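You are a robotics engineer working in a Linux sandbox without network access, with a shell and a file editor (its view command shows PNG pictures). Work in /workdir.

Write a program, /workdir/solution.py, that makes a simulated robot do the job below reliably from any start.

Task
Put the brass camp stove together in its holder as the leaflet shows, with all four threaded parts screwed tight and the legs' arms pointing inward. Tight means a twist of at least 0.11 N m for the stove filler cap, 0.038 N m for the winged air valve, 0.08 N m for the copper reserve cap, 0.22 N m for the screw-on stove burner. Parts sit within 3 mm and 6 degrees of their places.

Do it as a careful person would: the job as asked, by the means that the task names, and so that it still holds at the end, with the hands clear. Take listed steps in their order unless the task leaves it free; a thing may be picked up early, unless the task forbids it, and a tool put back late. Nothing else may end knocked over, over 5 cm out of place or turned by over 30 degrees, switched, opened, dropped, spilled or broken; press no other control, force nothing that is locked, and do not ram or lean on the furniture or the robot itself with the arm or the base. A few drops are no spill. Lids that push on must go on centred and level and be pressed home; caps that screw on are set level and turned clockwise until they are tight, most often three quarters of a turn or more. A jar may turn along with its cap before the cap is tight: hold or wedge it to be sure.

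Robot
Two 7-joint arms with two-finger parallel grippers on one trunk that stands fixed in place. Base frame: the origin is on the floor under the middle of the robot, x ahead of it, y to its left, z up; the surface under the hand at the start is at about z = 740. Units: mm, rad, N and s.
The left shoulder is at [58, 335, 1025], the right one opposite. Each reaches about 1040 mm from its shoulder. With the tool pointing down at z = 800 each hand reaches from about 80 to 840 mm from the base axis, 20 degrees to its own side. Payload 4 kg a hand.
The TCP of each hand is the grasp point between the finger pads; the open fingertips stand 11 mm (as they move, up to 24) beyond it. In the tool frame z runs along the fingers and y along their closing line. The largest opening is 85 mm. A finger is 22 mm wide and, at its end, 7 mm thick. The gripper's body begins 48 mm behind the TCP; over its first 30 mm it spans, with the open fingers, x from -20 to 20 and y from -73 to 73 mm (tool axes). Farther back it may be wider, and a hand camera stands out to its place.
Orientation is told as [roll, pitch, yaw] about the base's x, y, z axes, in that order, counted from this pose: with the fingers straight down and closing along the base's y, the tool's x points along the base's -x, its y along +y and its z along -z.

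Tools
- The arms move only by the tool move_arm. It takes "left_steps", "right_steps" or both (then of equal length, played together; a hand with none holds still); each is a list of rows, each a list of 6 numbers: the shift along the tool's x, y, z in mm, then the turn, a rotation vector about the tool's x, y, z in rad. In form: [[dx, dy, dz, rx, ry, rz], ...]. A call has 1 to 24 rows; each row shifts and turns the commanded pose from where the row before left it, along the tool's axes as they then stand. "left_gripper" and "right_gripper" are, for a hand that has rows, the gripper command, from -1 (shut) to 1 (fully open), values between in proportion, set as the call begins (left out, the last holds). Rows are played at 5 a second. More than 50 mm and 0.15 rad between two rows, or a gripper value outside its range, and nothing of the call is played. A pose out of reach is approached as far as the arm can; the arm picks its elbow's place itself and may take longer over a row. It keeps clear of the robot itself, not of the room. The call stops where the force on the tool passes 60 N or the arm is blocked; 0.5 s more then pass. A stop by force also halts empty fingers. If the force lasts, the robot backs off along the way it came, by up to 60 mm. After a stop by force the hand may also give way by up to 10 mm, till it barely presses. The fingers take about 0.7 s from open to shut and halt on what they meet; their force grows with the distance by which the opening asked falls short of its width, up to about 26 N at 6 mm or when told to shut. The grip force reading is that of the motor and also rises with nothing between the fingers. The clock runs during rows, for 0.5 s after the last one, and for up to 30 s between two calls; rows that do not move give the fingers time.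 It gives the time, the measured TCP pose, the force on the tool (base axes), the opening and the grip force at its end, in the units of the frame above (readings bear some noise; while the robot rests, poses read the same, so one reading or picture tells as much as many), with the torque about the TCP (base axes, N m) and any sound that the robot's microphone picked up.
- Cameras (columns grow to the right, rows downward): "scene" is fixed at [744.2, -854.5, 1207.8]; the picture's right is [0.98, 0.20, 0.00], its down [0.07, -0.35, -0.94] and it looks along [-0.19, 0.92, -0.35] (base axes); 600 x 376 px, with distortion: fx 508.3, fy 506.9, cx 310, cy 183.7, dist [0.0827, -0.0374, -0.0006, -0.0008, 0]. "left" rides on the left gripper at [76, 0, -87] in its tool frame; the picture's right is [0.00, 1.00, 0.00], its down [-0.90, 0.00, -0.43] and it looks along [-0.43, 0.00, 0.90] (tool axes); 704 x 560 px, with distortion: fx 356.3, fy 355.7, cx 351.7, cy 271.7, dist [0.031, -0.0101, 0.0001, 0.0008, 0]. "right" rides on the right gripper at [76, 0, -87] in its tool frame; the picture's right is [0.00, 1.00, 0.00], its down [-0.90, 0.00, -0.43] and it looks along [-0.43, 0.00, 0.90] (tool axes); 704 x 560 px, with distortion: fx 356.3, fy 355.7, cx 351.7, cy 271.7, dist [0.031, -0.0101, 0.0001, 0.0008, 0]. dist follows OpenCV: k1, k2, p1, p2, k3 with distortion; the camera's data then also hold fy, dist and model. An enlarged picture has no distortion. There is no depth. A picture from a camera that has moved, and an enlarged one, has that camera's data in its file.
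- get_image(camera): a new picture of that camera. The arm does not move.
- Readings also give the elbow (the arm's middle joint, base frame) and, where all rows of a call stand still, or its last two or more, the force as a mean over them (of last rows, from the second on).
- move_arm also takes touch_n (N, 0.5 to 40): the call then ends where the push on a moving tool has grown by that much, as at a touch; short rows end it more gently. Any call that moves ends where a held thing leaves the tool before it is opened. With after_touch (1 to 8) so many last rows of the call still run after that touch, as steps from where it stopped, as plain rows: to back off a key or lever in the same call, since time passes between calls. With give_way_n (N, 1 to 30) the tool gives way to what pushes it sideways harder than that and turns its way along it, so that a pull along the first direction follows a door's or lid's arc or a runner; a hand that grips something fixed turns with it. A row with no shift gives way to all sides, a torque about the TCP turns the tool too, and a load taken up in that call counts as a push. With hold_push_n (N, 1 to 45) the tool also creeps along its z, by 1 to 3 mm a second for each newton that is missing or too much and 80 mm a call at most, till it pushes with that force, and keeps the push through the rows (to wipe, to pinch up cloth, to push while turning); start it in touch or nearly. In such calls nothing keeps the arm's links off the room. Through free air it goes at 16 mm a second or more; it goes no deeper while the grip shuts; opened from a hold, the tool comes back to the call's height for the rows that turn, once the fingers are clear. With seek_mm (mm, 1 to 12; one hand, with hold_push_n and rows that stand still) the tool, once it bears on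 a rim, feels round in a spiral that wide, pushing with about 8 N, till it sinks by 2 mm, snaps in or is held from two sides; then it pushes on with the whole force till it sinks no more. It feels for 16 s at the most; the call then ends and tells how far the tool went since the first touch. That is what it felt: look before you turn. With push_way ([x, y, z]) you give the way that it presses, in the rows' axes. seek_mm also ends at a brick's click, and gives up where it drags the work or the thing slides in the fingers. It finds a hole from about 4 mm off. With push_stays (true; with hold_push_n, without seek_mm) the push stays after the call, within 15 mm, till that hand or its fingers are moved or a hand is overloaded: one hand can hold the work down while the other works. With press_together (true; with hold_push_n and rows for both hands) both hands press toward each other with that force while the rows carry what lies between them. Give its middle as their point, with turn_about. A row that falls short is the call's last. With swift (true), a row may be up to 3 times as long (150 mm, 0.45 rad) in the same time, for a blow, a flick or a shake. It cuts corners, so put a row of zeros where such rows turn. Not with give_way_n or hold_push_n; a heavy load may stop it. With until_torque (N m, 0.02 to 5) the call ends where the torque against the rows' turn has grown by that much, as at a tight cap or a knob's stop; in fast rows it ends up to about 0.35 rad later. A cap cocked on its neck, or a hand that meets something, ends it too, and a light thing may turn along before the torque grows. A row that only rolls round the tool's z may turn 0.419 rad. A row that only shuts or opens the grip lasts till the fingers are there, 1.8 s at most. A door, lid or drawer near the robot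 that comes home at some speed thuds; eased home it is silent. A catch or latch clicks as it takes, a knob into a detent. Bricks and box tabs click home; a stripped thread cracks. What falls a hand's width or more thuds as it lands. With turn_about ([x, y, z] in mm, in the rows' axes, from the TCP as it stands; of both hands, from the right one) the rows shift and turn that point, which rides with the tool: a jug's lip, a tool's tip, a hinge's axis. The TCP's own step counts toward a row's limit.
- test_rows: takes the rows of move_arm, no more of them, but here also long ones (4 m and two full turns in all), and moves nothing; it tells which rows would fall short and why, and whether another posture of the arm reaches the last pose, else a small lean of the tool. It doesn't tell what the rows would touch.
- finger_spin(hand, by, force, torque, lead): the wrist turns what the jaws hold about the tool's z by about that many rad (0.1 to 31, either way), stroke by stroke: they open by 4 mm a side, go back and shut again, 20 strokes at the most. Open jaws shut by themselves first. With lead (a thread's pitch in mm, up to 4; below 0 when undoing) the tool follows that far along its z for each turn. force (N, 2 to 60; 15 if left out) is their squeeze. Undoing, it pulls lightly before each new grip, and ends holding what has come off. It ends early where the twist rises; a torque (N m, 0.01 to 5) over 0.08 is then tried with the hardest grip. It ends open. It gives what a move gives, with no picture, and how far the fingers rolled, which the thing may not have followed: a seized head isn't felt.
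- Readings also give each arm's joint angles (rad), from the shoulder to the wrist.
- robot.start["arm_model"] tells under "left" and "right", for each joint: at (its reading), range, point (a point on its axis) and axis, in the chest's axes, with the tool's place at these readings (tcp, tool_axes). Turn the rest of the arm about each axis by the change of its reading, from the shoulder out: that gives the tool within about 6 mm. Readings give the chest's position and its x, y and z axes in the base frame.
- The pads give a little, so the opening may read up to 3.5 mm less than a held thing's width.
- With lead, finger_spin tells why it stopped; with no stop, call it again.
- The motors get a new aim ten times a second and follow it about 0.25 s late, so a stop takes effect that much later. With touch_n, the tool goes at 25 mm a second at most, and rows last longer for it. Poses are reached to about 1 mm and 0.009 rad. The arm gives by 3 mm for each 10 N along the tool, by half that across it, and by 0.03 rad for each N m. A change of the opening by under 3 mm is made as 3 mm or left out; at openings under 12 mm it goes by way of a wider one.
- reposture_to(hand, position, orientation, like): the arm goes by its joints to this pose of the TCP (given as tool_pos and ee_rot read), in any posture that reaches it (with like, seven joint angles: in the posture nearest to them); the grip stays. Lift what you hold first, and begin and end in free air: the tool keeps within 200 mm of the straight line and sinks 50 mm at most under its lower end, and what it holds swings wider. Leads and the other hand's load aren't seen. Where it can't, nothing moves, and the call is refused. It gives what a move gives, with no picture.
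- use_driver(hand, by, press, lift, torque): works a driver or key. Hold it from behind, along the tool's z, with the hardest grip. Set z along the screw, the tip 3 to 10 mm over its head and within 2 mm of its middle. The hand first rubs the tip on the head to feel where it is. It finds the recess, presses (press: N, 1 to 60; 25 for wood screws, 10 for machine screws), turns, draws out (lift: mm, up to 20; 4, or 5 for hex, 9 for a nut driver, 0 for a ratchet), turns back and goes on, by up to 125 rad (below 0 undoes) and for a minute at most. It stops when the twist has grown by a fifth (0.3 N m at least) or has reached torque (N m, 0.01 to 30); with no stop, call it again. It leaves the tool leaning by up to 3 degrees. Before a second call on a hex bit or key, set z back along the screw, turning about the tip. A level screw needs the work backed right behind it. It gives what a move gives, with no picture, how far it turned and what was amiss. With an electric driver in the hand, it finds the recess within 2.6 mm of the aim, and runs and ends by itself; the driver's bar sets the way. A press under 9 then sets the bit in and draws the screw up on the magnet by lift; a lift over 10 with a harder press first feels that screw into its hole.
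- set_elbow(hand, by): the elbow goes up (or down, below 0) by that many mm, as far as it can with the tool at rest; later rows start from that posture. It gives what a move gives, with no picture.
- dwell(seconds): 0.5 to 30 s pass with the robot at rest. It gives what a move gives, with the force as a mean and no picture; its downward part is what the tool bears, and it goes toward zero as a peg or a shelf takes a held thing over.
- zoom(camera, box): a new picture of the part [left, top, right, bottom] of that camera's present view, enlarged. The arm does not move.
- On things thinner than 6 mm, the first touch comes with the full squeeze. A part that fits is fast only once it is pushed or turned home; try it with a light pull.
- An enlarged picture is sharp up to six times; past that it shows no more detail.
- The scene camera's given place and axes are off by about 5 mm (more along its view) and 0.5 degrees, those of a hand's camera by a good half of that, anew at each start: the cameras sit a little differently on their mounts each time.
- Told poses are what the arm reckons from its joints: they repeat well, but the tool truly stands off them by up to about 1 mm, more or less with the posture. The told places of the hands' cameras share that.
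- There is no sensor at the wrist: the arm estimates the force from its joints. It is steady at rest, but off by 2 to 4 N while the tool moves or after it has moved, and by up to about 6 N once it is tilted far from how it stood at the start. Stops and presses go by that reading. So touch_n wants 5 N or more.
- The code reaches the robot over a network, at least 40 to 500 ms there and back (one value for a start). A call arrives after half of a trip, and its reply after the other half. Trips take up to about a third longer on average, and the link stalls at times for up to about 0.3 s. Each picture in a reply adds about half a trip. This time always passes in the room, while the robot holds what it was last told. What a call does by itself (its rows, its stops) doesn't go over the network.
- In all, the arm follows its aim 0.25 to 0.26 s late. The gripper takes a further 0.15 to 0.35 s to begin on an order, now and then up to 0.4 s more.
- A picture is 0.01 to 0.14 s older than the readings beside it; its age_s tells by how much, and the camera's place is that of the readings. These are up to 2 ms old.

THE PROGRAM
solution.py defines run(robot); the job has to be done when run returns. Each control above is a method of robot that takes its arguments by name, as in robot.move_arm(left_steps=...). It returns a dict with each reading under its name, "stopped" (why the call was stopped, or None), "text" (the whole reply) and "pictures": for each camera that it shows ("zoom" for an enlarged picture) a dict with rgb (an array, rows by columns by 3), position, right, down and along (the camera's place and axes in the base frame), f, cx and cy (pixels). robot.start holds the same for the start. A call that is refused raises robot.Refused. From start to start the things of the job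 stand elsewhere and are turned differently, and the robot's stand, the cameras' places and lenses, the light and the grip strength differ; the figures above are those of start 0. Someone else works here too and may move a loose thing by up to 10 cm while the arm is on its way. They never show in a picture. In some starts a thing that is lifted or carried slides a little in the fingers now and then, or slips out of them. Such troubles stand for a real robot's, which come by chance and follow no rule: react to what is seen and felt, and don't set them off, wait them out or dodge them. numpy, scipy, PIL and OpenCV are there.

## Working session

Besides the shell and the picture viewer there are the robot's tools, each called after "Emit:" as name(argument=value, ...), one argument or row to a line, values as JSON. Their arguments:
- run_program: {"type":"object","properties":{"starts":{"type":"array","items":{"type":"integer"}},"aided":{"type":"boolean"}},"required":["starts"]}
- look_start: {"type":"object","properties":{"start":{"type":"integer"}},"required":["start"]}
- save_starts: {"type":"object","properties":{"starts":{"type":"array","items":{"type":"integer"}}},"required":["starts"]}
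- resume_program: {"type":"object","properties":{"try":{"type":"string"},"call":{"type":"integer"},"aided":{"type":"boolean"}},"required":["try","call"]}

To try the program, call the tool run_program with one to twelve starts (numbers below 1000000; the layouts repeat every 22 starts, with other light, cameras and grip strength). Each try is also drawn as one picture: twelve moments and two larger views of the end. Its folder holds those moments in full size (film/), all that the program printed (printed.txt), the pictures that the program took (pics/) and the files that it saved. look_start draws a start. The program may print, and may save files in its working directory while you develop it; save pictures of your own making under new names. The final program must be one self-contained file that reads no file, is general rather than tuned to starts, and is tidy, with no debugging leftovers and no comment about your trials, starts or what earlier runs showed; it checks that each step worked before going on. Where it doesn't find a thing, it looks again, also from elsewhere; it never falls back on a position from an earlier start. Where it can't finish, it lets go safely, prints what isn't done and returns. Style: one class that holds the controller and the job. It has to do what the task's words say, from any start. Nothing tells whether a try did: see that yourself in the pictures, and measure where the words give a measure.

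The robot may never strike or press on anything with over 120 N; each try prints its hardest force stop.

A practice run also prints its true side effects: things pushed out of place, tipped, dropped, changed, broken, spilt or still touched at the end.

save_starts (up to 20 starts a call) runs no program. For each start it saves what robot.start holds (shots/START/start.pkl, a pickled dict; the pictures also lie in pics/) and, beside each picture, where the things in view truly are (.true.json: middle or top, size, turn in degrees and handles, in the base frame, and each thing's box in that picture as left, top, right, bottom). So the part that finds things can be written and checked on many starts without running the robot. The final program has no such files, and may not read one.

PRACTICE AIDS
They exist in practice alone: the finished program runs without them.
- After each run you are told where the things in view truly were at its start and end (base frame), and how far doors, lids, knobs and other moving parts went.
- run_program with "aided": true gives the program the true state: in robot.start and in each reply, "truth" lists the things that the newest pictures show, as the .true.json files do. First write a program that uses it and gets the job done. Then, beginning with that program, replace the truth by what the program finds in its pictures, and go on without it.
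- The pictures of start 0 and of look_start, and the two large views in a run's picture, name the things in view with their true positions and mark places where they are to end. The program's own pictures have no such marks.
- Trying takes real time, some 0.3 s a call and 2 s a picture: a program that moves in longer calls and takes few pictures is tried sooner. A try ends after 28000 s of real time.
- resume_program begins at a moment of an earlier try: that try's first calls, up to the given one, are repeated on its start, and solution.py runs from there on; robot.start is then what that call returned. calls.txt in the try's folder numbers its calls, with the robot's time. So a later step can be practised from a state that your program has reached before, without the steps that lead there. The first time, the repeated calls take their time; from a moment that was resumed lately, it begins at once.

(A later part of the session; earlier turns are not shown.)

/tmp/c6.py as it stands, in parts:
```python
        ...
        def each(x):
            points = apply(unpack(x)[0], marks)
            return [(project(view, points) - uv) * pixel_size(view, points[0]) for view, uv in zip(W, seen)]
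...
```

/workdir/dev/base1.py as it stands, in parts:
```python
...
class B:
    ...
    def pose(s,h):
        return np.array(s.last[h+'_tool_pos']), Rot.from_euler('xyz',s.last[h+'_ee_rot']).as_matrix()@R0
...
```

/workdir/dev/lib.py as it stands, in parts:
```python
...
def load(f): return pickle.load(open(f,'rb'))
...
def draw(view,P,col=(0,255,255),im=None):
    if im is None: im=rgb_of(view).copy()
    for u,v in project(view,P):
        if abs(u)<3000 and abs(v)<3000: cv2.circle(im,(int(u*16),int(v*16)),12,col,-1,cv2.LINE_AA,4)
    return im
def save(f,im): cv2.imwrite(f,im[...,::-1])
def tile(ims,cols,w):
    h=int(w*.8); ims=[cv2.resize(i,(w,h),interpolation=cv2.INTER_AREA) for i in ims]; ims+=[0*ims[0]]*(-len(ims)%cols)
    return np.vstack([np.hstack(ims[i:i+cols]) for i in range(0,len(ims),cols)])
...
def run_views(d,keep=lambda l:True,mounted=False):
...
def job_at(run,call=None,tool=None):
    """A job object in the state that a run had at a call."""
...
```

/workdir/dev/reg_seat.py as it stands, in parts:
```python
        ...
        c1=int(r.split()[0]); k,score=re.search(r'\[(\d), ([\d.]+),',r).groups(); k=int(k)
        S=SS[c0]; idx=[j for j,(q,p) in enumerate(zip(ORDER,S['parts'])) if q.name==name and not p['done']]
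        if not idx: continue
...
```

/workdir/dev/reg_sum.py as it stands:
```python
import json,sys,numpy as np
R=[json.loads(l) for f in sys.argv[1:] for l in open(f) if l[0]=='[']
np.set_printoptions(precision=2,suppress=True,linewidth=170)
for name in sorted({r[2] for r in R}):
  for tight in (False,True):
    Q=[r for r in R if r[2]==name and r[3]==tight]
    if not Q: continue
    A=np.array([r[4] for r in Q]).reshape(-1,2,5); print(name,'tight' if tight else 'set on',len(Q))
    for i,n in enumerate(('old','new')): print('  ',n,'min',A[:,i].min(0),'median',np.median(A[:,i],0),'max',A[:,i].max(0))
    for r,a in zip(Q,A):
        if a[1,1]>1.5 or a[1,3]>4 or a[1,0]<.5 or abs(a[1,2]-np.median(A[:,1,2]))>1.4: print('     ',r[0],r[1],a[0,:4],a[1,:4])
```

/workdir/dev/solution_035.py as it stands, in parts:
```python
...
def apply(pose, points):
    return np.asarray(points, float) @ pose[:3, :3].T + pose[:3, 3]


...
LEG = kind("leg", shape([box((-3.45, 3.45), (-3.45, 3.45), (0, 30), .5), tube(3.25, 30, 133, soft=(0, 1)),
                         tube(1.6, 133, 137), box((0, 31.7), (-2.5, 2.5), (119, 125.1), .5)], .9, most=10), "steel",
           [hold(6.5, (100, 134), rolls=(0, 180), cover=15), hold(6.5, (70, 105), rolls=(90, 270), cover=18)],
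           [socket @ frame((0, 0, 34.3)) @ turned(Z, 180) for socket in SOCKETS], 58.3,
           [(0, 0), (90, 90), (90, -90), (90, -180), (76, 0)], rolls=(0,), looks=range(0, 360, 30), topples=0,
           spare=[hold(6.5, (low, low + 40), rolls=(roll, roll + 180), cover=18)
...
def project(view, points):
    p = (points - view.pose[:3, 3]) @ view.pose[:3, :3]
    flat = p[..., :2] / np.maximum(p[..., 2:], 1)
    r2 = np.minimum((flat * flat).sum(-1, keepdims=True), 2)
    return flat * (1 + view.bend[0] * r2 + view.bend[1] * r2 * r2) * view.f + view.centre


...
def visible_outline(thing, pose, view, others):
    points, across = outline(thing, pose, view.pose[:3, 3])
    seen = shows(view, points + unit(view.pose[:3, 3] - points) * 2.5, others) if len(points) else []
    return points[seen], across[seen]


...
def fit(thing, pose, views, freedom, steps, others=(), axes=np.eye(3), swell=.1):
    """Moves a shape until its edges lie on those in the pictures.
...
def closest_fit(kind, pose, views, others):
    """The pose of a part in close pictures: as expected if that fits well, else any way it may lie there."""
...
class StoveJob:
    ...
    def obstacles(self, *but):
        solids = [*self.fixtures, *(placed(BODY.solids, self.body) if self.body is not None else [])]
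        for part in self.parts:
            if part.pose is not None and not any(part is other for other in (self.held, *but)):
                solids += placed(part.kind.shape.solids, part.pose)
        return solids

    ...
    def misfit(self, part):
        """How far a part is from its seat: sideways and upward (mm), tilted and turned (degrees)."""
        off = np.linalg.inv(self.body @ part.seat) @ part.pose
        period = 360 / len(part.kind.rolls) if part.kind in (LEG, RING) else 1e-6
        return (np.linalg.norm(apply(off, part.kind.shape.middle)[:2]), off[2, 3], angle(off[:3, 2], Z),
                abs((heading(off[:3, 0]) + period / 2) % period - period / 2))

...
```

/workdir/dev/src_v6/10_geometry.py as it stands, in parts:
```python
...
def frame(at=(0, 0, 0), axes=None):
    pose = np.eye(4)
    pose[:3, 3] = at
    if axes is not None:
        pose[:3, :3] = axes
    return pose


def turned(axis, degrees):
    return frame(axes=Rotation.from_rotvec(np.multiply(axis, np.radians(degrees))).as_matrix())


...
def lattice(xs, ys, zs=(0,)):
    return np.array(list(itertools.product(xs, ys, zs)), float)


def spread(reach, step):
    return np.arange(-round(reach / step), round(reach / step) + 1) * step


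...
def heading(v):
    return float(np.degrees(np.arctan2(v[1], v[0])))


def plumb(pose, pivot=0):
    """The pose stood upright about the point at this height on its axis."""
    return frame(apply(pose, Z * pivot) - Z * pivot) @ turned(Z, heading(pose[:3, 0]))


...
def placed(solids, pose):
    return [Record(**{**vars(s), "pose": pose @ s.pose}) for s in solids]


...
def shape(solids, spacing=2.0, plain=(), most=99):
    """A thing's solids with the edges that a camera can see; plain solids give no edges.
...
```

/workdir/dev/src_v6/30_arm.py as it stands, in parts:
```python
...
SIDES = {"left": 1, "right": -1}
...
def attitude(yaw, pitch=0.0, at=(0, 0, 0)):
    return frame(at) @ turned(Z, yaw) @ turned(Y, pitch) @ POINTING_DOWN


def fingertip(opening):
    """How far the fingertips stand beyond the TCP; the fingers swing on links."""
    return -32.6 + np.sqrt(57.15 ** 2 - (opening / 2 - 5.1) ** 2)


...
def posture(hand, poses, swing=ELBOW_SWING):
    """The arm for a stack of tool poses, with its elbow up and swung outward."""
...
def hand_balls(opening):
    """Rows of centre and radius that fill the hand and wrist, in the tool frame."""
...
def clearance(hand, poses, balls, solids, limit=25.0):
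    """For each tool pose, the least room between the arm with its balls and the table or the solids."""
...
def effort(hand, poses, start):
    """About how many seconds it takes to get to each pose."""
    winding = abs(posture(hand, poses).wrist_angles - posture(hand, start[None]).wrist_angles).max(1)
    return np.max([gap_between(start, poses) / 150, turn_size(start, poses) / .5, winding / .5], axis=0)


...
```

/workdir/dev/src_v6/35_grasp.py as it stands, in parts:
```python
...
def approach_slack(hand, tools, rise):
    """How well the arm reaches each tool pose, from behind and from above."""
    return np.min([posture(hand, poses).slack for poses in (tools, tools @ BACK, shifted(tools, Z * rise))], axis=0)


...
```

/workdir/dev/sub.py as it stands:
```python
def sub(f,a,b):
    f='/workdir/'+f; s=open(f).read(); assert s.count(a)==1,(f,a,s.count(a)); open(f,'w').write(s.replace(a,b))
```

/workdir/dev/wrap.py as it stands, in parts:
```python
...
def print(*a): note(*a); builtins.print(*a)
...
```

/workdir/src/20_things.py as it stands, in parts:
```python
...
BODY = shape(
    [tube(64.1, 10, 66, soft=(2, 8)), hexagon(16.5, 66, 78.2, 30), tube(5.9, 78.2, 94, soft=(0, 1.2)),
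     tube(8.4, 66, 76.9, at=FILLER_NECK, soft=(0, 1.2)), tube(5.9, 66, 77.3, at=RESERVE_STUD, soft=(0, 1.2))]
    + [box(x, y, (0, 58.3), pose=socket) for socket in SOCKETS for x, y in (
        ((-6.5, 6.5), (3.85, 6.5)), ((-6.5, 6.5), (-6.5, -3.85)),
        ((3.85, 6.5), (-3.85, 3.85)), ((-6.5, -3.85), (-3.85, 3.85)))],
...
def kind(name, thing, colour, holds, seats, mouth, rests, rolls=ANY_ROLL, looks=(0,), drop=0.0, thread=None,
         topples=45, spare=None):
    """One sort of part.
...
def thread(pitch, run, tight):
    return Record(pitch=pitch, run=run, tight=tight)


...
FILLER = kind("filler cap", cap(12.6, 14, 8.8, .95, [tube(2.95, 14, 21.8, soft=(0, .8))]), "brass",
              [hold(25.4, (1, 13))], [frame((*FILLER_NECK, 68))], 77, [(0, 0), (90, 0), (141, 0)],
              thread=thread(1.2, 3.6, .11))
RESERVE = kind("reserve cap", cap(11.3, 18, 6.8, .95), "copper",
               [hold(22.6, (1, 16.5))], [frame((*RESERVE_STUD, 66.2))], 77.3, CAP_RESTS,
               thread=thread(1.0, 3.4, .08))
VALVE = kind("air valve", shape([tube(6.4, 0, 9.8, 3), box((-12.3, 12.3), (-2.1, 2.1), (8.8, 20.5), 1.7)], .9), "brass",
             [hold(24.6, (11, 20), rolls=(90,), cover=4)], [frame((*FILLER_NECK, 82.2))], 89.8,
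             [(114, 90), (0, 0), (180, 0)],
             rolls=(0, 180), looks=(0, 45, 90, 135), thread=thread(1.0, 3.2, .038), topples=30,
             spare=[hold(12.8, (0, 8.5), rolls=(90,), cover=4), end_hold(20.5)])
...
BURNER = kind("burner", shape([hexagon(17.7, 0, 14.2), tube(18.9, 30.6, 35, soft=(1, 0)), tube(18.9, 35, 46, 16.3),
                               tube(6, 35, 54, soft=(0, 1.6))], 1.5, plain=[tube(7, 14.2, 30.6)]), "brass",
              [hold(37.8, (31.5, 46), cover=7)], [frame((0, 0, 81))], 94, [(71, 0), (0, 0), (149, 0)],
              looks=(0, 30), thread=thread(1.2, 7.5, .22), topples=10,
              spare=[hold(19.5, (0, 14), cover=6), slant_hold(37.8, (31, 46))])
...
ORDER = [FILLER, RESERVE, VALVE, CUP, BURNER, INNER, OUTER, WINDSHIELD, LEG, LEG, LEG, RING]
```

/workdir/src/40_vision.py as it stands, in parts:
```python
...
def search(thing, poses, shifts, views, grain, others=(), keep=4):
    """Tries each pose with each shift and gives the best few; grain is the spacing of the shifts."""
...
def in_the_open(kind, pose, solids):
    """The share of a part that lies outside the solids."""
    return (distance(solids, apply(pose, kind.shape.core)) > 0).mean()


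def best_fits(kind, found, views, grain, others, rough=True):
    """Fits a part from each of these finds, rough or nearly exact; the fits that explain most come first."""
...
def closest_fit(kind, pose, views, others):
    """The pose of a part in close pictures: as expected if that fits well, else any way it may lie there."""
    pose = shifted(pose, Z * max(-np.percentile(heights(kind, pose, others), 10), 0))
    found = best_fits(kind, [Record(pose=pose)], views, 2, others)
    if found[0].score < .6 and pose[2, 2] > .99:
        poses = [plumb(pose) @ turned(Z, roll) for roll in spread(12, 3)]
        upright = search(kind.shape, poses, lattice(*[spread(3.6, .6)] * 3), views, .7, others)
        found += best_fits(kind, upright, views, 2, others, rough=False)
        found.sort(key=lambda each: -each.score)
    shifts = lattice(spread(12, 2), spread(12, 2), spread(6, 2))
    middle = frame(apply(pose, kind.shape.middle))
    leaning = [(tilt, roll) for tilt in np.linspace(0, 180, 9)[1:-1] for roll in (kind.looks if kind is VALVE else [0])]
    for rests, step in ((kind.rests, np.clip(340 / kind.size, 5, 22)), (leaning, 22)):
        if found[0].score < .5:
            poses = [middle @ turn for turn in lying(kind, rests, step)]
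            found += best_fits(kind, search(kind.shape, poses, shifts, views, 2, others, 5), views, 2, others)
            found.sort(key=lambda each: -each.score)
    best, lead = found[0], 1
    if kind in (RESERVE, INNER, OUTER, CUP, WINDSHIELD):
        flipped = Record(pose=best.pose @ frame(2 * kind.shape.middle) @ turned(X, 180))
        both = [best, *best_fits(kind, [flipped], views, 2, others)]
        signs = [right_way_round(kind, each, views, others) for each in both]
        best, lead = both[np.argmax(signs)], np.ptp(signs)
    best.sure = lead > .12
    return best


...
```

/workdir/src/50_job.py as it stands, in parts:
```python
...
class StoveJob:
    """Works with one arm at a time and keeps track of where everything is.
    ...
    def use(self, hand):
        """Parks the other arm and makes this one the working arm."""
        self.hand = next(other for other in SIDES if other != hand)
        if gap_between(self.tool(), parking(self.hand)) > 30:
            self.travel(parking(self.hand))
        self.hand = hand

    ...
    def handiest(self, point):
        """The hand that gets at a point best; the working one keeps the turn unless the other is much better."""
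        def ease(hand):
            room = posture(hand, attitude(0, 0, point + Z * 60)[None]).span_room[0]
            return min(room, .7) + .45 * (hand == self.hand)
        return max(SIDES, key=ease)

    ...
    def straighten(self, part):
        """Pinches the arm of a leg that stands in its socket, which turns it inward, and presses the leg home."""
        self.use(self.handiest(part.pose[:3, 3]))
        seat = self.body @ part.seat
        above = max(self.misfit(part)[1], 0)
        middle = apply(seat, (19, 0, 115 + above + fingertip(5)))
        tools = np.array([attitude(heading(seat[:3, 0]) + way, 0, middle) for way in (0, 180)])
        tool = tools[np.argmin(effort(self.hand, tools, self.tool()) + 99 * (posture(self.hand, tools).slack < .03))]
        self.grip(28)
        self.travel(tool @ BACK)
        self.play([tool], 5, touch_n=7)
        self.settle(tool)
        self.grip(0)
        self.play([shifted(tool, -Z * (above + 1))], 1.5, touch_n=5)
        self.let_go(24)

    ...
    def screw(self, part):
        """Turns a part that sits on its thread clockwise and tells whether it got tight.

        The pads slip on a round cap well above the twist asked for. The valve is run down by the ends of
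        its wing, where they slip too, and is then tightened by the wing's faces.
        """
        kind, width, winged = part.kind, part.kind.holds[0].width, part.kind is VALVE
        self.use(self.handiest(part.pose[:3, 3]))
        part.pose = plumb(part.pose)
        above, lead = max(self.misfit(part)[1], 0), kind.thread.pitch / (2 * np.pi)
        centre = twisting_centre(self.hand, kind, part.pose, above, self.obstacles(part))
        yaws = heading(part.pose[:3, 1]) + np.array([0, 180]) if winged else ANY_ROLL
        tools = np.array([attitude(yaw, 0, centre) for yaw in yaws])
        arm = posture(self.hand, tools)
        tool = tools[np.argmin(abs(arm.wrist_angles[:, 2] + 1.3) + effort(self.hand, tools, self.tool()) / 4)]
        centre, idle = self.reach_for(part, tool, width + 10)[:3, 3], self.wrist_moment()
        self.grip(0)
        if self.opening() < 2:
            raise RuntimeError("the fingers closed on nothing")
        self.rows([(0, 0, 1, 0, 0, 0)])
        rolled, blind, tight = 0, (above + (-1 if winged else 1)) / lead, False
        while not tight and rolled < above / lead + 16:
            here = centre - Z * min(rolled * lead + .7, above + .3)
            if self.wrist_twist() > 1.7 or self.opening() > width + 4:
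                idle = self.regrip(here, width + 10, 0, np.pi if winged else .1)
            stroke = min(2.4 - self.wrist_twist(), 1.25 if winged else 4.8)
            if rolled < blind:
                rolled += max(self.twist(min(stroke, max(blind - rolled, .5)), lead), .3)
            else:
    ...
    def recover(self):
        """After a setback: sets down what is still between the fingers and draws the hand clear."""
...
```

```bash
cd /workdir; export OMP_NUM_THREADS=1 OPENBLAS_NUM_THREADS=1; cat > /tmp/e5.py <<'E'
exec(open('/workdir/dev/sub.py').read())
sub('src/40_vision.py','''        upright = search(kind.shape, poses, lattice(*[spread(3.6, .6)] * 3), views, .7, others)
        found += best_fits(kind, upright, views, 2, others, rough=False)
        found.sort(key=lambda each: -each.score)
''','''        upright = search(kind.shape, poses, lattice(*[spread(3.6, .6)] * 3), views, .7, others)
        upright = best_fits(kind, upright, views, 2, others, rough=False)
        found = upright if upright[0].score > found[0].score - .02 else found
''')
sub('src/50_job.py','''(above + (-1 if winged else 1)) / lead, False''','''(min(above, kind.thread.run) + (-1 if winged else 1)) / lead, False''')
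E
python /tmp/e5.py; sed -i 's/    if len(V)<2: continue\n//' dev/reg_seat.py; sed -i "s/^        S=SS\[c0\]; idx/        if float(score)>.64: continue\n        S=SS[c0]; idx/" dev/reg_seat.py; (timeout 570 python dev/reg_seat.py 0 2 . '03*' > /tmp/r0 2>&1 &); timeout 570 python dev/reg_seat.py 1 2 . '03*' > /tmp/r1 2>&1; sleep 8; grep -hv '^\[' /tmp/r0 /tmp/r1 | head; tail -qn1 /tmp/r0 /tmp/r1; python dev/reg_sum.py /tmp/r0 /tmp/r1
```

```text
["037_start7", 567, "air valve", true, [0.45, 0.6, -7.66, 8.76, 11.4, 0.58, 0.65, 0.41, 0.54, 0.88]]
["037_start8", 727, "spirit cup", false, [0.6, 0.81, -0.07, 0.11, 0.09, 0.6, 0.81, -0.07, 0.11, 0.09]]
air valve set on 28
   old min [0.47 0.12 0.57 0.28 0.03] median [0.55 0.6  3.14 1.57 0.04] max [ 0.64  3.33  3.84 18.16 10.9 ]
   new min [0.5  0.12 1.8  0.23 0.03] median [0.59 0.55 3.33 0.65 0.6 ] max [0.65 1.55 5.37 5.12 0.88]
      031_start52 384 [0.57 0.94 1.86 5.12] [0.57 0.94 1.86 5.12]
      031_start53 373 [0.54 1.18 1.83 2.61] [0.51 0.84 1.8  0.27]
      037_start11 454 [0.5  1.46 3.42 5.11] [0.57 1.55 5.37 0.47]
air valve tight 22
   old min [ 0.45  0.23 -7.66  0.18  0.03] median [ 0.58  0.46 -0.11  1.44  0.04] max [ 0.62  1.7   1.61  9.45 11.4 ]
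   new min [ 0.53  0.23 -1.98  0.03  0.04] median [0.6  0.45 0.09 0.54 0.47] max [0.65 0.91 1.43 2.18 0.88]
      036_start9 551 [ 0.56  0.56 -1.84  2.46] [ 0.58  0.51 -1.98  0.39]
burner set on 4
   old min [0.58 0.22 7.2  0.32 0.05] median [0.59 0.49 7.49 0.47 0.06] max [0.63 1.36 7.67 0.7  0.11]
   new min [0.59 0.21 7.2  0.28 0.05] median [0.59 0.48 7.49 0.44 0.53] max [0.63 1.35 7.67 0.7  0.54]
burner tight 6
   old min [ 0.5   0.2  -1.95  0.2   0.05] median [0.6  0.42 0.59 0.41 0.05] max [0.64 1.57 0.93 0.96 3.03]
   new min [ 0.5   0.2  -1.95  0.2   0.05] median [0.6  0.42 0.59 0.36 0.28] max [0.64 1.57 0.93 0.96 3.67]
      036_start12 893 [ 0.5   1.57 -1.95  0.96] [ 0.5   1.57 -1.95  0.96]
filler cap set on 2
   old min [0.56 0.55 3.94 0.3  0.04] median [0.6  0.64 4.07 0.71 0.04] max [0.64 0.72 4.2  1.11 0.04]
   new min [0.56 0.54 3.94 0.25 0.04] median [0.6  0.63 4.05 0.68 0.25] max [0.64 0.72 4.17 1.11 0.46]
filler cap tight 2
   old min [ 0.5   0.63 -0.02  1.    0.04] median [0.54 0.69 0.61 1.06 0.04] max [0.58 0.75 1.24 1.13 0.05]
   new min [ 0.51  0.63 -0.01  0.59  0.67] median [0.54 0.69 0.61 0.67 0.72] max [0.57 0.75 1.24 0.74 0.77]
inner flame cap set on 3
   old min [ 0.53  0.64 -1.86  0.29  0.1 ] median [0.53 0.76 0.34 0.65 0.1 ] max [0.62 1.03 0.82 2.33 0.1 ]
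   new min [ 0.52  0.64 -1.81  0.23  0.1 ] median [0.53 0.81 0.22 0.29 0.71] max [0.62 0.99 0.82 1.   0.73]
      036_start12 928 [ 0.53  1.03 -1.86  0.65] [ 0.52  0.99 -1.81  0.23]
leg set on 21
   old min [ 0.5   0.16 -1.51  0.28  0.05] median [0.61 1.06 0.11 1.02 0.05] max [0.64 2.04 1.83 2.09 8.42]
   new min [ 0.54  0.26 -2.99  0.24  0.05] median [0.61 1.06 0.11 1.01 0.06] max [0.64 2.19 0.76 2.09 0.72]
      031_start45 871 [ 0.54  2.04 -0.93  0.65] [ 0.55  2.19 -1.11  0.48]
      031_start49 862 [0.62 1.73 0.76 2.09] [0.62 1.73 0.76 2.09]
      031_start54 818 [ 0.56  1.79 -0.08  0.28] [ 0.57  1.83 -0.05  0.24]
      031_start44 1023 [0.62 1.51 0.11 1.29] [0.62 1.51 0.11 1.29]
      031_start50 861 [ 0.6   1.9  -0.22  0.99] [ 0.6   1.9  -0.22  0.99]
      031_start56 804 [ 0.61  1.14 -1.51  1.  ] [ 0.61  1.14 -1.51  1.  ]
      031_start56 841 [0.5  0.16 1.83 1.2 ] [ 0.56  0.84 -2.99  1.46]
      031_start56 878 [0.53 1.93 0.16 1.04] [0.54 1.95 0.26 1.01]
leg tight 2
   old min [0.58 0.81 0.32 0.78 0.05] median [0.61 1.08 0.36 0.99 0.05] max [0.64 1.35 0.4  1.2  0.05]
   new min [0.58 0.82 0.35 0.75 0.05] median [0.61 1.08 0.38 0.97 0.35] max [0.64 1.35 0.4  1.2  0.64]
outer flame cap set on 9
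   old min [ 0.55  0.13 -0.06  0.54  0.1 ] median [0.61 0.85 0.44 1.04 0.11] max [0.64 1.21 0.84 4.05 0.12]
   new min [ 0.58  0.13 -0.04  0.54  0.1 ] median [0.61 0.92 0.51 0.7  0.11] max [0.64 1.21 1.18 2.5  0.63]
pot ring set on 3
   old min [ 0.59  0.48 -0.74  0.22  0.07] median [ 0.63  0.66 -0.23  0.27  0.08] max [ 0.63  1.36 -0.01  0.7   0.08]
   new min [ 0.59  0.48 -0.74  0.22  0.07] median [ 0.63  0.66 -0.23  0.27  0.07] max [ 0.63  1.36 -0.01  0.7   0.72]
pot ring tight 1
   old min [ 0.57  1.07 -0.1   0.16  0.09] median [ 0.57  1.07 -0.1   0.16  0.09] max [ 0.57  1.07 -0.1   0.16  0.09]
   new min [ 0.57  1.08 -0.1   0.16  0.74] median [ 0.57  1.08 -0.1   0.16  0.74] max [ 0.57  1.08 -0.1   0.16  0.74]
reserve cap tight 2
   old min [ 0.61  0.3  -0.37  0.67  0.1 ] median [0.62 0.47 0.24 0.8  0.14] max [0.64 0.65 0.85 0.94 0.17]
   new min [ 0.61  0.3  -0.37  0.67  0.1 ] median [0.62 0.47 0.24 0.8  0.11] max [0.64 0.65 0.85 0.94 0.11]
spirit cup set on 12
   old min [ 0.51  0.11 -1.07  0.03  0.09] median [0.6  0.86 0.17 0.33 0.1 ] max [0.64 1.29 0.87 0.82 0.24]
   new min [ 0.51  0.11 -1.01  0.03  0.09] median [0.6  0.85 0.17 0.34 0.14] max [0.64 1.28 0.87 0.82 0.81]
windshield set on 2
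   old min [ 0.62  0.33 -0.04  0.14  0.24] median [0.62 0.69 0.02 0.16 0.24] max [0.63 1.05 0.07 0.18 0.24]
   new min [ 0.62  0.33 -0.04  0.14  0.24] median [0.62 0.69 0.02 0.16 0.24] max [0.63 1.05 0.07 0.18 0.25]
```

```bash
cd /workdir; export OMP_NUM_THREADS=1 OPENBLAS_NUM_THREADS=1; grep -B3 -A4 "^ 841 .*== leg" runs/031_start56/log.txt | cut -c1-150; cat > /tmp/t5.py <<'E'
exec(open('/workdir/dev/lib.py').read())
OLD={}; exec(open('/workdir/dev/solution_035.py').read(),OLD)
ims=[]
for run,call in (('031_start56',841),):
    job=job_at(run,call); part=job.parts[9]; S=load(f'/workdir/runs/{run}/states.pkl')[call]; part.seat=S['parts'][9]['seat']; others=job.obstacles(part); e=part.pose
    W=run_views('/workdir/runs/'+run,lambda l:call<l['call']<=call+11,True); print([v.camera for v in W])
    V=[v for v in W if v.camera!='scene'][:2]; side=[v for v in W if v.camera=='scene'][:1]
    print(run,'expected',np.array(job.misfit(part)))
    a=OLD['closest_fit'](OLD['LEG'],e,V,others); b=closest_fit(LEG,e,V,others)
    for f,col in ((a,(255,0,0)),(b,(0,255,255))):
        part.pose=f.pose; print('  ',np.array(job.misfit(part)),f.score,f.share,in_the_open(LEG,f.pose,others))
        r=fit(LEG.shape, f.pose, V+side, (1, 1, 2, 2, 2, 2), (1, .6, .4, .3), others); part.pose=r.pose; print('    refined',np.array(job.misfit(part)),r.share)
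        for v in V+side:
            im=draw(v,visible_outline(LEG.shape,f.pose,v,others)[0],col); u,w=project(v,apply(f.pose,(8,0,110))).astype(int)
            ims.append(cv2.getRectSubPix(im,(325,260),(float(u),float(w))))
save('/tmp/a.png',tile(ims,3,520))
E
python /tmp/t5.py
```

```text
 834  1539  body [ 0. -0. -0.] 0.0 0.75 473
 839  1548    touch=5 [532.3  40.4 907.6] F [0.9 0.5 1.3] Mz 0.04 gap 6.4 r15 the force on the tool ch
 839  1548  let go at [-61.6 -35.   33.4]
 841  1551 == leg real 2172
 848  1558  body [-0.   0.1 -0. ] -0.1 0.57 760
 848  1558  found l [529.7  39.8 783.5] tilt 1.8 misfit [0.6 0.2 1.8 0.7] [2, 0.5, 0.54, 0.82]
 848  1558 == leg real 2188
 854  1571  found l [385.2  12.6 752.7] tilt 2.9 moved 1 [2, 0.65, 0.7, 0.92]
['left', 'left', 'scene', 'left']
031_start56 expected [ 0.34 -0.9   0.32  0.15]
   [0.16 1.83 1.2  0.71] 0.49593114227107427 0.5370389098263451 0.975
    refined [0.34 0.25 1.84 0.57] 0.4773939403320943
   [ 0.84 -2.99  1.46  0.36] 0.5582270485502959 0.6040114599884123 0.925
    refined [0.57 0.33 2.17 0.6 ] 0.4881549813515943
```

View /tmp/a.png

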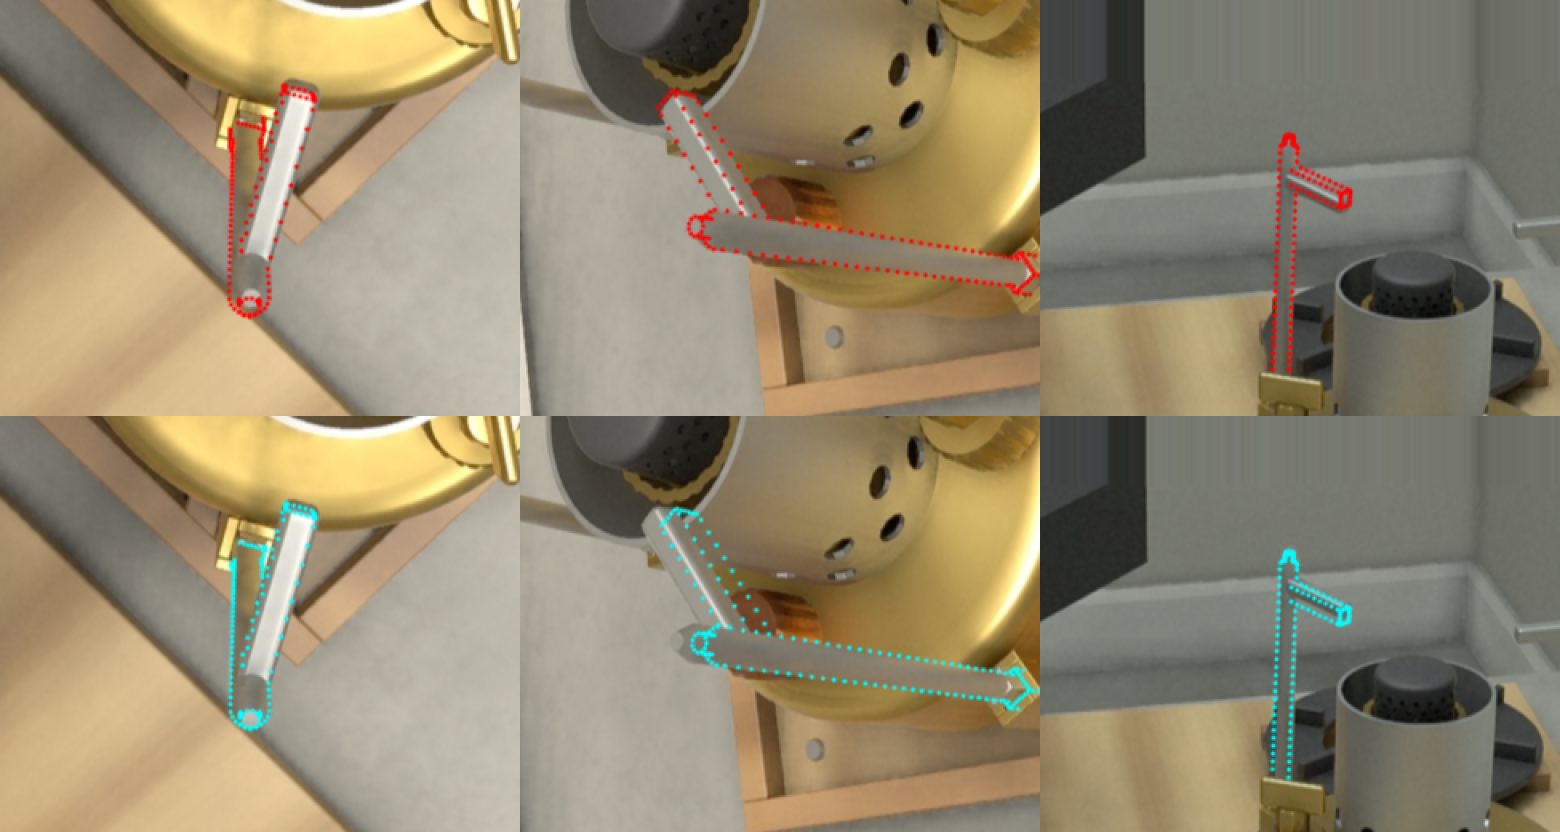

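```bash
cd /workdir; export OMP_NUM_THREADS=1 OPENBLAS_NUM_THREADS=1; python - <<'E'
exec(open('/workdir/dev/sub.py').read())
sub('src/40_vision.py','    if found[0].score < .6 and pose[2, 2] > .99:','    if kind.thread and found[0].score < .6 and pose[2, 2] > .99:')
E
awk '/== burner/{n++} n>=2' runs/037_start11/log.txt | grep -v "until=" | cut -c1-170 | head -80; python dev/pv.py 037_start11 835 852 3 460
```

```text
 575  1057 == burner real 1514
 581  1066  found r [ 967.9 -167.   747. ] tilt 70.8 moved 0 [2, 0.67, 0.73, 0.89]
   truth {'name': 'screw-on stove burner', 'centre': [950.0, -184.0, 757.0], 'size': [38.0, 38.0, 54.0], 'yaw': 119.0, 'tilt': 71, 'foot_top_z': [725.0, 790.0]}
 581  1066  plan r [ 562.  -145.4  740. ] 0 cost 40 w 38 gap 6 lean 41/30 tip [-0.6  0.  33.8] 20s
 590  1090  reach: part moved [ 0.5 -0.4 -1.7] err [ 0.3 -0.3  0.3]
 592  1094  picked 38.1
 595  1101  held [-1.  -0.1  0.6] [ 0.1 -0.1 -0. ] 0.85 301
 598  1106    touch=5 [ 574.1 -150.8  794.8] F [-1.2 -0.2  2.4] Mz 0.1 gap 38.1 r8 the force on the tool ch
 598  1106  let go at [  -7.7 -143.9   -8.1]
 600  1109 == burner real 1573
 609  1122  WEAK r [ 559.2 -144.5  740.2] tilt 0.9 moved 3 [3, 0.39, 0.41, 0.83]
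   truth {'name': 'screw-on stove burner', 'centre': [562.0, -145.0, 767.0], 'size': [38.0, 38.0, 54.0], 'yaw': 40.0, 'tilt': 0, 'foot_top_z': [740.0, 794.0]}
 609  1122  plan r seat 0 cost 17 w 38 gap 6 lean 1/0 tip [-0.  -0.  28.8] 0s
 617  1136  reach: part moved [ 0.8 -0.1 -0.2] err [ 0.1 -0.4  0.2]
 619  1140  picked 38.1
 620  1142  LAYDOWN [622.7 -90.  878.7]
Setback with the burner: it slipped in the fingers.
 623  1147  RECOVER 0.0 23.8
 625  1150 == burner real 1609
 634  1162  WEAK r [655.3 -38.7 877. ] tilt 154.3 misfit [  7.2  47.  154.3   0. ] [3, 0.25, 0.28, 0.85]
hunt burner [([488, -143, 759], 0.33), ([602, -50, 850], 0.16)]
 650  1213  found r [ 466.1 -152.   750.6] tilt 71.6 moved 2 [2, 0.67, 0.72, 0.88]
   truth {'name': 'screw-on stove burner', 'centre': [490.0, -143.0, 757.0], 'size': [38.0, 38.0, 54.0], 'yaw': 103.0, 'tilt': 71, 'foot_top_z': [725.0, 790.0]}
 650  1213  plan l [718.   94.6 740. ] 0 cost 64 w 38 gap 6 lean 22/50 tip [ 4.6  0.  34.9] 7s
 661  1239  reach: part moved [-1.1  0.1  0.2] err [ 0.3 -0.1  0.1]
 663  1242  picked 38.1
 668  1258  held [-0.7 -0.1  0.5] [-0.1 -2.4 -0.4] 0.65 233
 671  1266    touch=5 [710.8 104.  790.9] F [ 1.2 -1.  -1.7] Mz 0.02 gap 37.4 r13 the force on the tool ch
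 671  1266  let go at [-69.1 135.4  -8.2]
 673  1268 == burner real 1751
 679  1277  found l [718.2  94.6 740.4] tilt 0.1 moved 0 [2, 0.73, 0.79, 0.85]
   truth {'name': 'screw-on stove burner', 'centre': [720.0, 95.0, 767.0], 'size': [38.0, 38.0, 54.0], 'yaw': 24.0, 'tilt': 0, 'foot_top_z': [740.0, 794.0]}
 679  1277  plan l seat 0 cost 27 w 38 gap 6 lean 5/5 tip [-0.9 -0.  28.8] 0s
 687  1288  reach: part moved [-0.  -0.3 -0.1] err [-0.5 -0.4 -0. ]
 689  1291  picked 38.1
 693  1296  held [ 0.1 -0.1  0. ] [ 0.1  0.1 -0.3] 0.71 455
 693  1296  body [-0.1  0.  -0. ] -0.0 0.75 660
 698  1302    touch=5 [668.7 -47.7 888.7] F [-0.2 -0.1  1.2] Mz 0.13 gap 38.1 r6 the force on the tool ch
 698  1302  let go at [-0.8  0.6 87.7]
 700  1305 == burner real 1785
 707  1312  body [-0.1  0.2 -0. ] 0.3 0.68 646
 707  1312  found l [669.8 -48.7 837. ] tilt 0.3 misfit [0.3 7.  0.3 0. ] [2, 0.63, 0.69, 0.91]
 709  1318 UNWIND None [0.569, 1.236, 0.325, 0.04, -0.304, 1.859, -1.3]
 713  1339 UNWIND None [0.543, 1.243, -0.122, 0.038, 0.117, 1.861, -1.304]
Setback with the burner: the arm did not get there.
 717  1360  RECOVER 47.4 0.1
 717  1360 == burner real 1818
 724  1368  body [-0.1 -0.1  0. ] 0.2 0.59 718
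 724  1368  found l [670.  -49.4 837.3] tilt 0.1 misfit [0.2 7.3 0.1 0. ] [2, 0.58, 0.63, 0.92]
 733  1385  reach: part moved [ 0.5  0.2 -0.6] err [-0.  -0.1 -0.1]
 798  1552  borne 0.26 idle 0.1 open -0.01 [0.39, 0.57, 0.42, 0.25] 4
 799  1553  tight? True
 799  1553 == burner real 2017
 806  1562  body [ 0.1 -0.3 -0. ] -0.3 0.60 748
 806  1562  found r [670.3 -48.9 830.3] tilt 1.0 misfit [0.6 0.3 1.  0. ] [2, 0.6, 0.65, 0.94]
 806  1562 == inner flame cap real 2025
 812  1570  found r [ 784.2 -291.8  751.3] tilt 0.3 moved 2 [2, 0.5, 0.54, 0.93]
   truth {'name': 'inner flame cap', 'centre': [785.0, -292.0, 761.0], 'size': [20.0, 20.0, 18.0], 'yaw': 41.0, 'tilt': 0, 'foot_top_z': [752.0, 770.0]}
 812  1570  plan r seat 0 cost 21 w 20 gap 6 lean 5/5 tip [-0.   0.   8.2] 6s
 821  1588  reach: part moved [-0.4  0.5 -0. ] err [-0.3  0.1  0.3]
 823  1591  picked 20.0
 824  1594  LAYDOWN [ 706.8 -126.9  872. ]
 825  1595    right=-0.015240328253223856 [ 704.6 -127.5  904.2] F [-0.9  0.   2. ] Mz 0.05 gap 42.2  heard: thud
Setback with the inner flame cap: it slipped in the fingers.
 827  1599  RECOVER 0.0 26.3
 829  1602 == inner flame cap real 2064
 838  1614  WEAK r [678.  -40.9 870.4] tilt 35.6 misfit [ 7.4  0.6 35.6  0. ] [3, 0.07, 0.35, 0.0]
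hunt inner flame cap [([770, -51, 759], 0.35), ([701, -6, 836], 0.26)]
 853  1649  found r [776.  -56.  758.5] tilt 85.7 moved 17 [2, 0.49, 0.54, 0.89]
   truth {'name': 'inner flame cap', 'centre': [772.0, -50.0, 759.0], 'size': [20.0, 20.0, 18.0], 'yaw': -135.0, 'tilt': 89, 'foot_top_z': [744.0, 774.0]}
 853  1649  no plan
Setback with the inner flame cap: there is no way to take hold of it.
 853  1649  RECOVER 11.8 0.0
 853  1649 == inner flame cap real 2137
 859  1677  found r [776.7 -56.1 758.6] tilt 87.6 moved 1 [2, 0.72, 0.77, 0.89]
   truth {'name': 'inner flame cap', 'centre': [772.0, -50.0, 759.0], 'size': [20.0, 20.0, 18.0], 'yaw': -135.0, 'tilt': 89, 'foot_top_z': [744.0, 774.0]}
 859  1677  no plan
Setback with the inner flame cap: there is no way to take hold of it.
 859  1677  RECOVER 11.8 0.1
 859  1677 == inner flame cap real 2170
6
```

View /tmp/a.png

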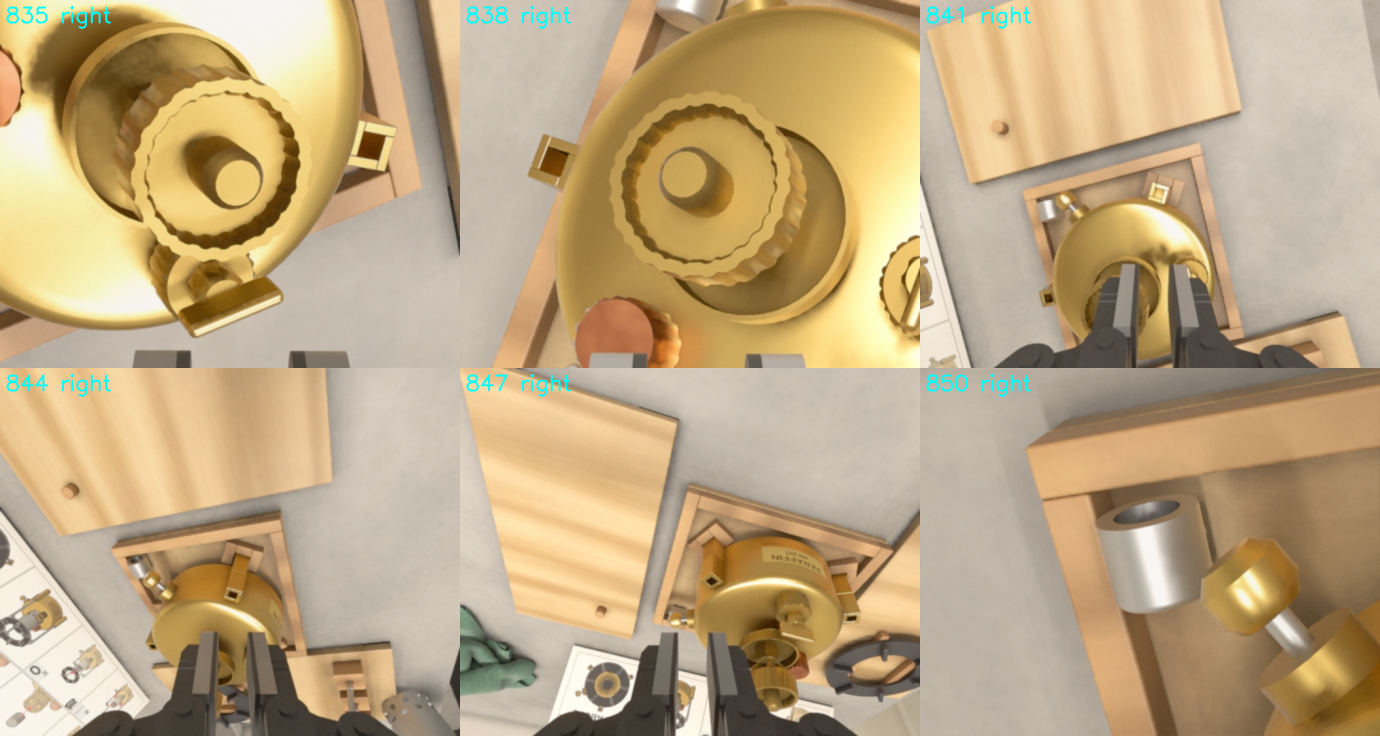

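```bash
cd /workdir; export OMP_NUM_THREADS=1 OPENBLAS_NUM_THREADS=1; grep -c STRAIGHTEN runs/0[23]*/log.txt | grep -v ":0"; grep -l "did not get there" runs/0[23]*/log.txt; cat > /tmp/t6.py <<'E'
exec(open('/workdir/dev/lib.py').read())
seen={}
for d in sorted(glob.glob('/workdir/runs/0[23]*'),reverse=True):
    s=int(d.split('start')[1])%22
    if s in seen: continue
    try: SS=load(d+'/states.pkl')
    except Exception: continue
    if SS: seen[s]=SS[min(SS)]['body']
print(sorted(seen))
pickle.dump(seen,open('/workdir/dev/bodies.pkl','wb'))
for s,b in sorted(seen.items()):
    row=[]
    for kind in (FILLER,RESERVE,VALVE,BURNER):
        p=(b@kind.seats[0])[:3,3]+Z*(kind.thread.run+kind.holds[0].band[0]+fingertip(kind.holds[0].width)+45)
        row.append([int(100*posture(h,attitude(0,0,p)[None]).span_room[0]) for h in SIDES])
    for seat in LEG.seats:
        p=apply(b@seat,(19,0,115+fingertip(5)+45)); row.append([int(100*posture(h,attitude(0,0,p)[None]).span_room[0]) for h in SIDES])
    print(s,b[:2,3].round(),round(heading(b[:3,0])),row)
E
python /tmp/t6.py
```

```text
runs/037_start11/log.txt
runs/037_start7/log.txt
[0, 1, 2, 3, 4, 5, 6, 7, 8, 9, 10, 11, 12, 13, 14, 15, 16, 17, 18, 19]
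0 [601.  21.] -45 [[93, 104], [113, 48], [86, 97], [69, 49], [44, -9], [105, 69], [23, 51]]
1 [566.  57.] -45 [[140, 113], [159, 53], [133, 105], [114, 56], [87, -2], [148, 74], [69, 62]]
2 [601. -50.] -45 [[52, 137], [80, 86], [46, 129], [33, 82], [12, 24], [68, 105], [-14, 79]]
3 [565.  57.] -45 [[140, 113], [159, 53], [133, 106], [115, 57], [87, -1], [149, 74], [69, 63]]
4 [672.  22.] -45 [[36, 46], [52, -8], [29, 39], [11, -8], [-16, -65], [48, 15], [-32, -7]]
5 [440. -10.] -90 [[222, 235], [198, 164], [213, 226], [174, 187], [125, 137], [205, 163], [149, 216]]
6 [601.  92.] -45 [[128, 65], [140, 5], [121, 59], [99, 10], [68, -48], [134, 28], [56, 17]]
7 [707.  56.] -45 [[21, 0], [33, -55], [15, -6], [-5, -54], [-35, -111], [32, -30], [-46, -52]]
8 [601.  92.] -45 [[128, 66], [141, 5], [121, 59], [99, 10], [69, -48], [135, 28], [57, 17]]
9 [671.  91.] -45 [[67, 10], [76, -47], [60, 4], [38, -43], [6, -101], [75, -22], [-2, -38]]
10 [565.  56.] -45 [[140, 114], [159, 53], [133, 106], [115, 57], [87, -1], [149, 74], [69, 63]]
11 [670. -50.] -45 [[0, 77], [23, 28], [-6, 70], [-20, 24], [-43, -32], [16, 50], [-67, 20]]
12 [601.  22.] -45 [[94, 104], [114, 47], [87, 97], [70, 48], [44, -9], [105, 69], [24, 51]]
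13 [565.  56.] -45 [[141, 114], [159, 53], [133, 106], [115, 57], [87, -1], [149, 74], [69, 63]]
14 [601. -50.] -45 [[53, 137], [80, 86], [46, 130], [33, 82], [13, 25], [68, 105], [-14, 79]]
15 [636.  56.] -45 [[82, 58], [97, 0], [75, 51], [55, 2], [27, -55], [92, 23], [12, 6]]
16 [566.  57.] -45 [[140, 113], [159, 53], [133, 106], [114, 57], [87, -1], [148, 74], [69, 62]]
17 [540. -10.] -90 [[151, 163], [119, 89], [143, 155], [102, 112], [50, 60], [133, 95], [84, 143]]
18 [566. 127.] -45 [[173, 70], [183, 6], [165, 63], [142, 14], [109, -44], [176, 28], [100, 24]]
19 [565.  56.] -45 [[140, 114], [159, 53], [133, 107], [114, 57], [87, -1], [148, 74], [69, 63]]
```

```bash
cd /workdir; export OMP_NUM_THREADS=1 OPENBLAS_NUM_THREADS=1; cat > /tmp/e6.py <<'E'
exec(open('/workdir/dev/sub.py').read())
sub('src/50_job.py','''        """The hand that gets at a point best; the working one keeps the turn unless the other is much better."""''',
'''        """The hand that gets over a point best; the working one is preferred as long as it reaches."""''')
sub('src/50_job.py','''.45 * (hand == self.hand)\n''','''.45 * (hand == self.hand and room > .08)\n''')
sub('src/50_job.py','''        self.use(self.handiest(part.pose[:3, 3]))
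        part.pose = plumb(part.pose)
''','''        part.pose = plumb(part.pose)
        self.use(self.handiest(apply(part.pose, Z * kind.holds[0].band[1])))
''')
sub('src/50_job.py','''        self.use(self.handiest(part.pose[:3, 3]))
        seat = self.body @ part.seat
        above = max(self.misfit(part)[1], 0)
        middle = apply(seat, (19, 0, 115 + above + fingertip(5)))
        tools = np.array([attitude(heading(seat[:3, 0]) + way, 0, middle) for way in (0, 180)])
        tool = tools[np.argmin(effort(self.hand, tools, self.tool()) + 99 * (posture(self.hand, tools).slack < .03))]
''','''        above = max(self.misfit(part)[1], 0)
        pinch = self.body @ part.seat @ frame((19, 0, 115 + above))
        self.use(self.handiest(pinch[:3, 3]))
        leans, ways, _ = lattice((0, 10, 20, 30), (0, 180)).T
        tools = np.array([pinch @ turned(Y, lean) @ attitude(way, 0, Z * fingertip(5))
                          for lean, way in zip(leans, ways)])
        short = np.maximum(.05 - approach_slack(self.hand, tools, 0), 0)
        tool = tools[np.argmin(effort(self.hand, tools, self.tool()) + leans / 2 + 999 * short)]
''')
E
python /tmp/e6.py; cat > /tmp/t7.py <<'E'
exec(open('/workdir/dev/lib.py').read())
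B=load('/workdir/dev/bodies.pkl')
for s in (7,4,11,9,2,5,17,0):
    b=B[s]; row=[]
    solids=placed(BODY.solids,b)+[x for k in ORDER[:8] for x in placed(k.shape.solids,b@k.seats[0])]
    for seat in LEG.seats:
        pinch=b@seat@frame((19,0,115)); hand=max(SIDES,key=lambda h:posture(h,attitude(0,0,pinch[:3,3]+Z*60)[None]).span_room[0])
        leans, ways, _ = lattice((0, 10, 20, 30), (0, 180)).T
        tools = np.array([pinch @ turned(Y, lean) @ attitude(way, 0, Z * fingertip(5)) for lean, way in zip(leans, ways)])
        sl=approach_slack(hand,tools,0); k=np.argmin(leans/2+999*np.maximum(.05-sl,0))
        others=solids+[x for o in LEG.seats if o is not seat for x in placed(LEG.shape.solids,b@o)]
        row.append((hand[0],int(leans[k]),round(float(sl[k]),2),round(float(clearance(hand,tools[k][None],hand_balls(28),others)[0])),round(float(clearance(hand,tools[k][None],hand_balls(5.6),placed(LEG.shape.solids[:3],b@seat))[0]),1)))
    print(s,row)
E
python /tmp/t7.py
cat > dev/force_straighten.py <<'E'

# practice only: the leg fallback is run on every leg once it is in
_mount2 = StoveJob.mount
def mount(self, part):
    _mount2(self, part)
    if part.kind is LEG:
        part.done = False
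        try: self.straighten(part)
        except RuntimeError as e: print('STRAIGHTEN FAILED', e); self.recover()
        _mount2(self, part)
StoveJob.mount = mount
E
./build.sh dev/wrap.py dev/force_straighten.py; awk 'length>120' src/*.py
```

```text
7 [('l', 20, 0.16, 18, 5.9), ('l', 0, 0.33, 20, 5.2), ('l', 20, 0.35, 18, 5.9)]
4 [('l', 10, 0.07, 19, 5.4), ('l', 0, 0.13, 20, 5.2), ('r', 0, -0.07, 20, 5.2)]
11 [('r', 10, 0.28, 19, 5.4), ('r', 0, 0.45, 20, 5.2), ('r', 0, 0.2, 20, 5.2)]
9 [('l', 0, 0.07, 20, 5.2), ('l', 0, 0.06, 20, 5.2), ('l', 10, 0.37, 19, 5.4)]
2 [('r', 0, 0.25, 20, 5.2), ('r', 0, 0.61, 20, 5.2), ('r', 0, 0.54, 20, 5.2)]
5 [('r', 0, 0.68, 20, 5.2), ('l', 0, 0.79, 20, 5.2), ('r', 0, 0.81, 20, 5.2)]
17 [('r', 0, 0.49, 20, 5.2), ('l', 0, 0.67, 20, 5.2), ('r', 0, 0.69, 20, 5.2)]
0 [('l', 0, 0.43, 20, 5.2), ('l', 0, 0.24, 20, 5.2), ('r', 0, 0.46, 20, 5.2)]
```

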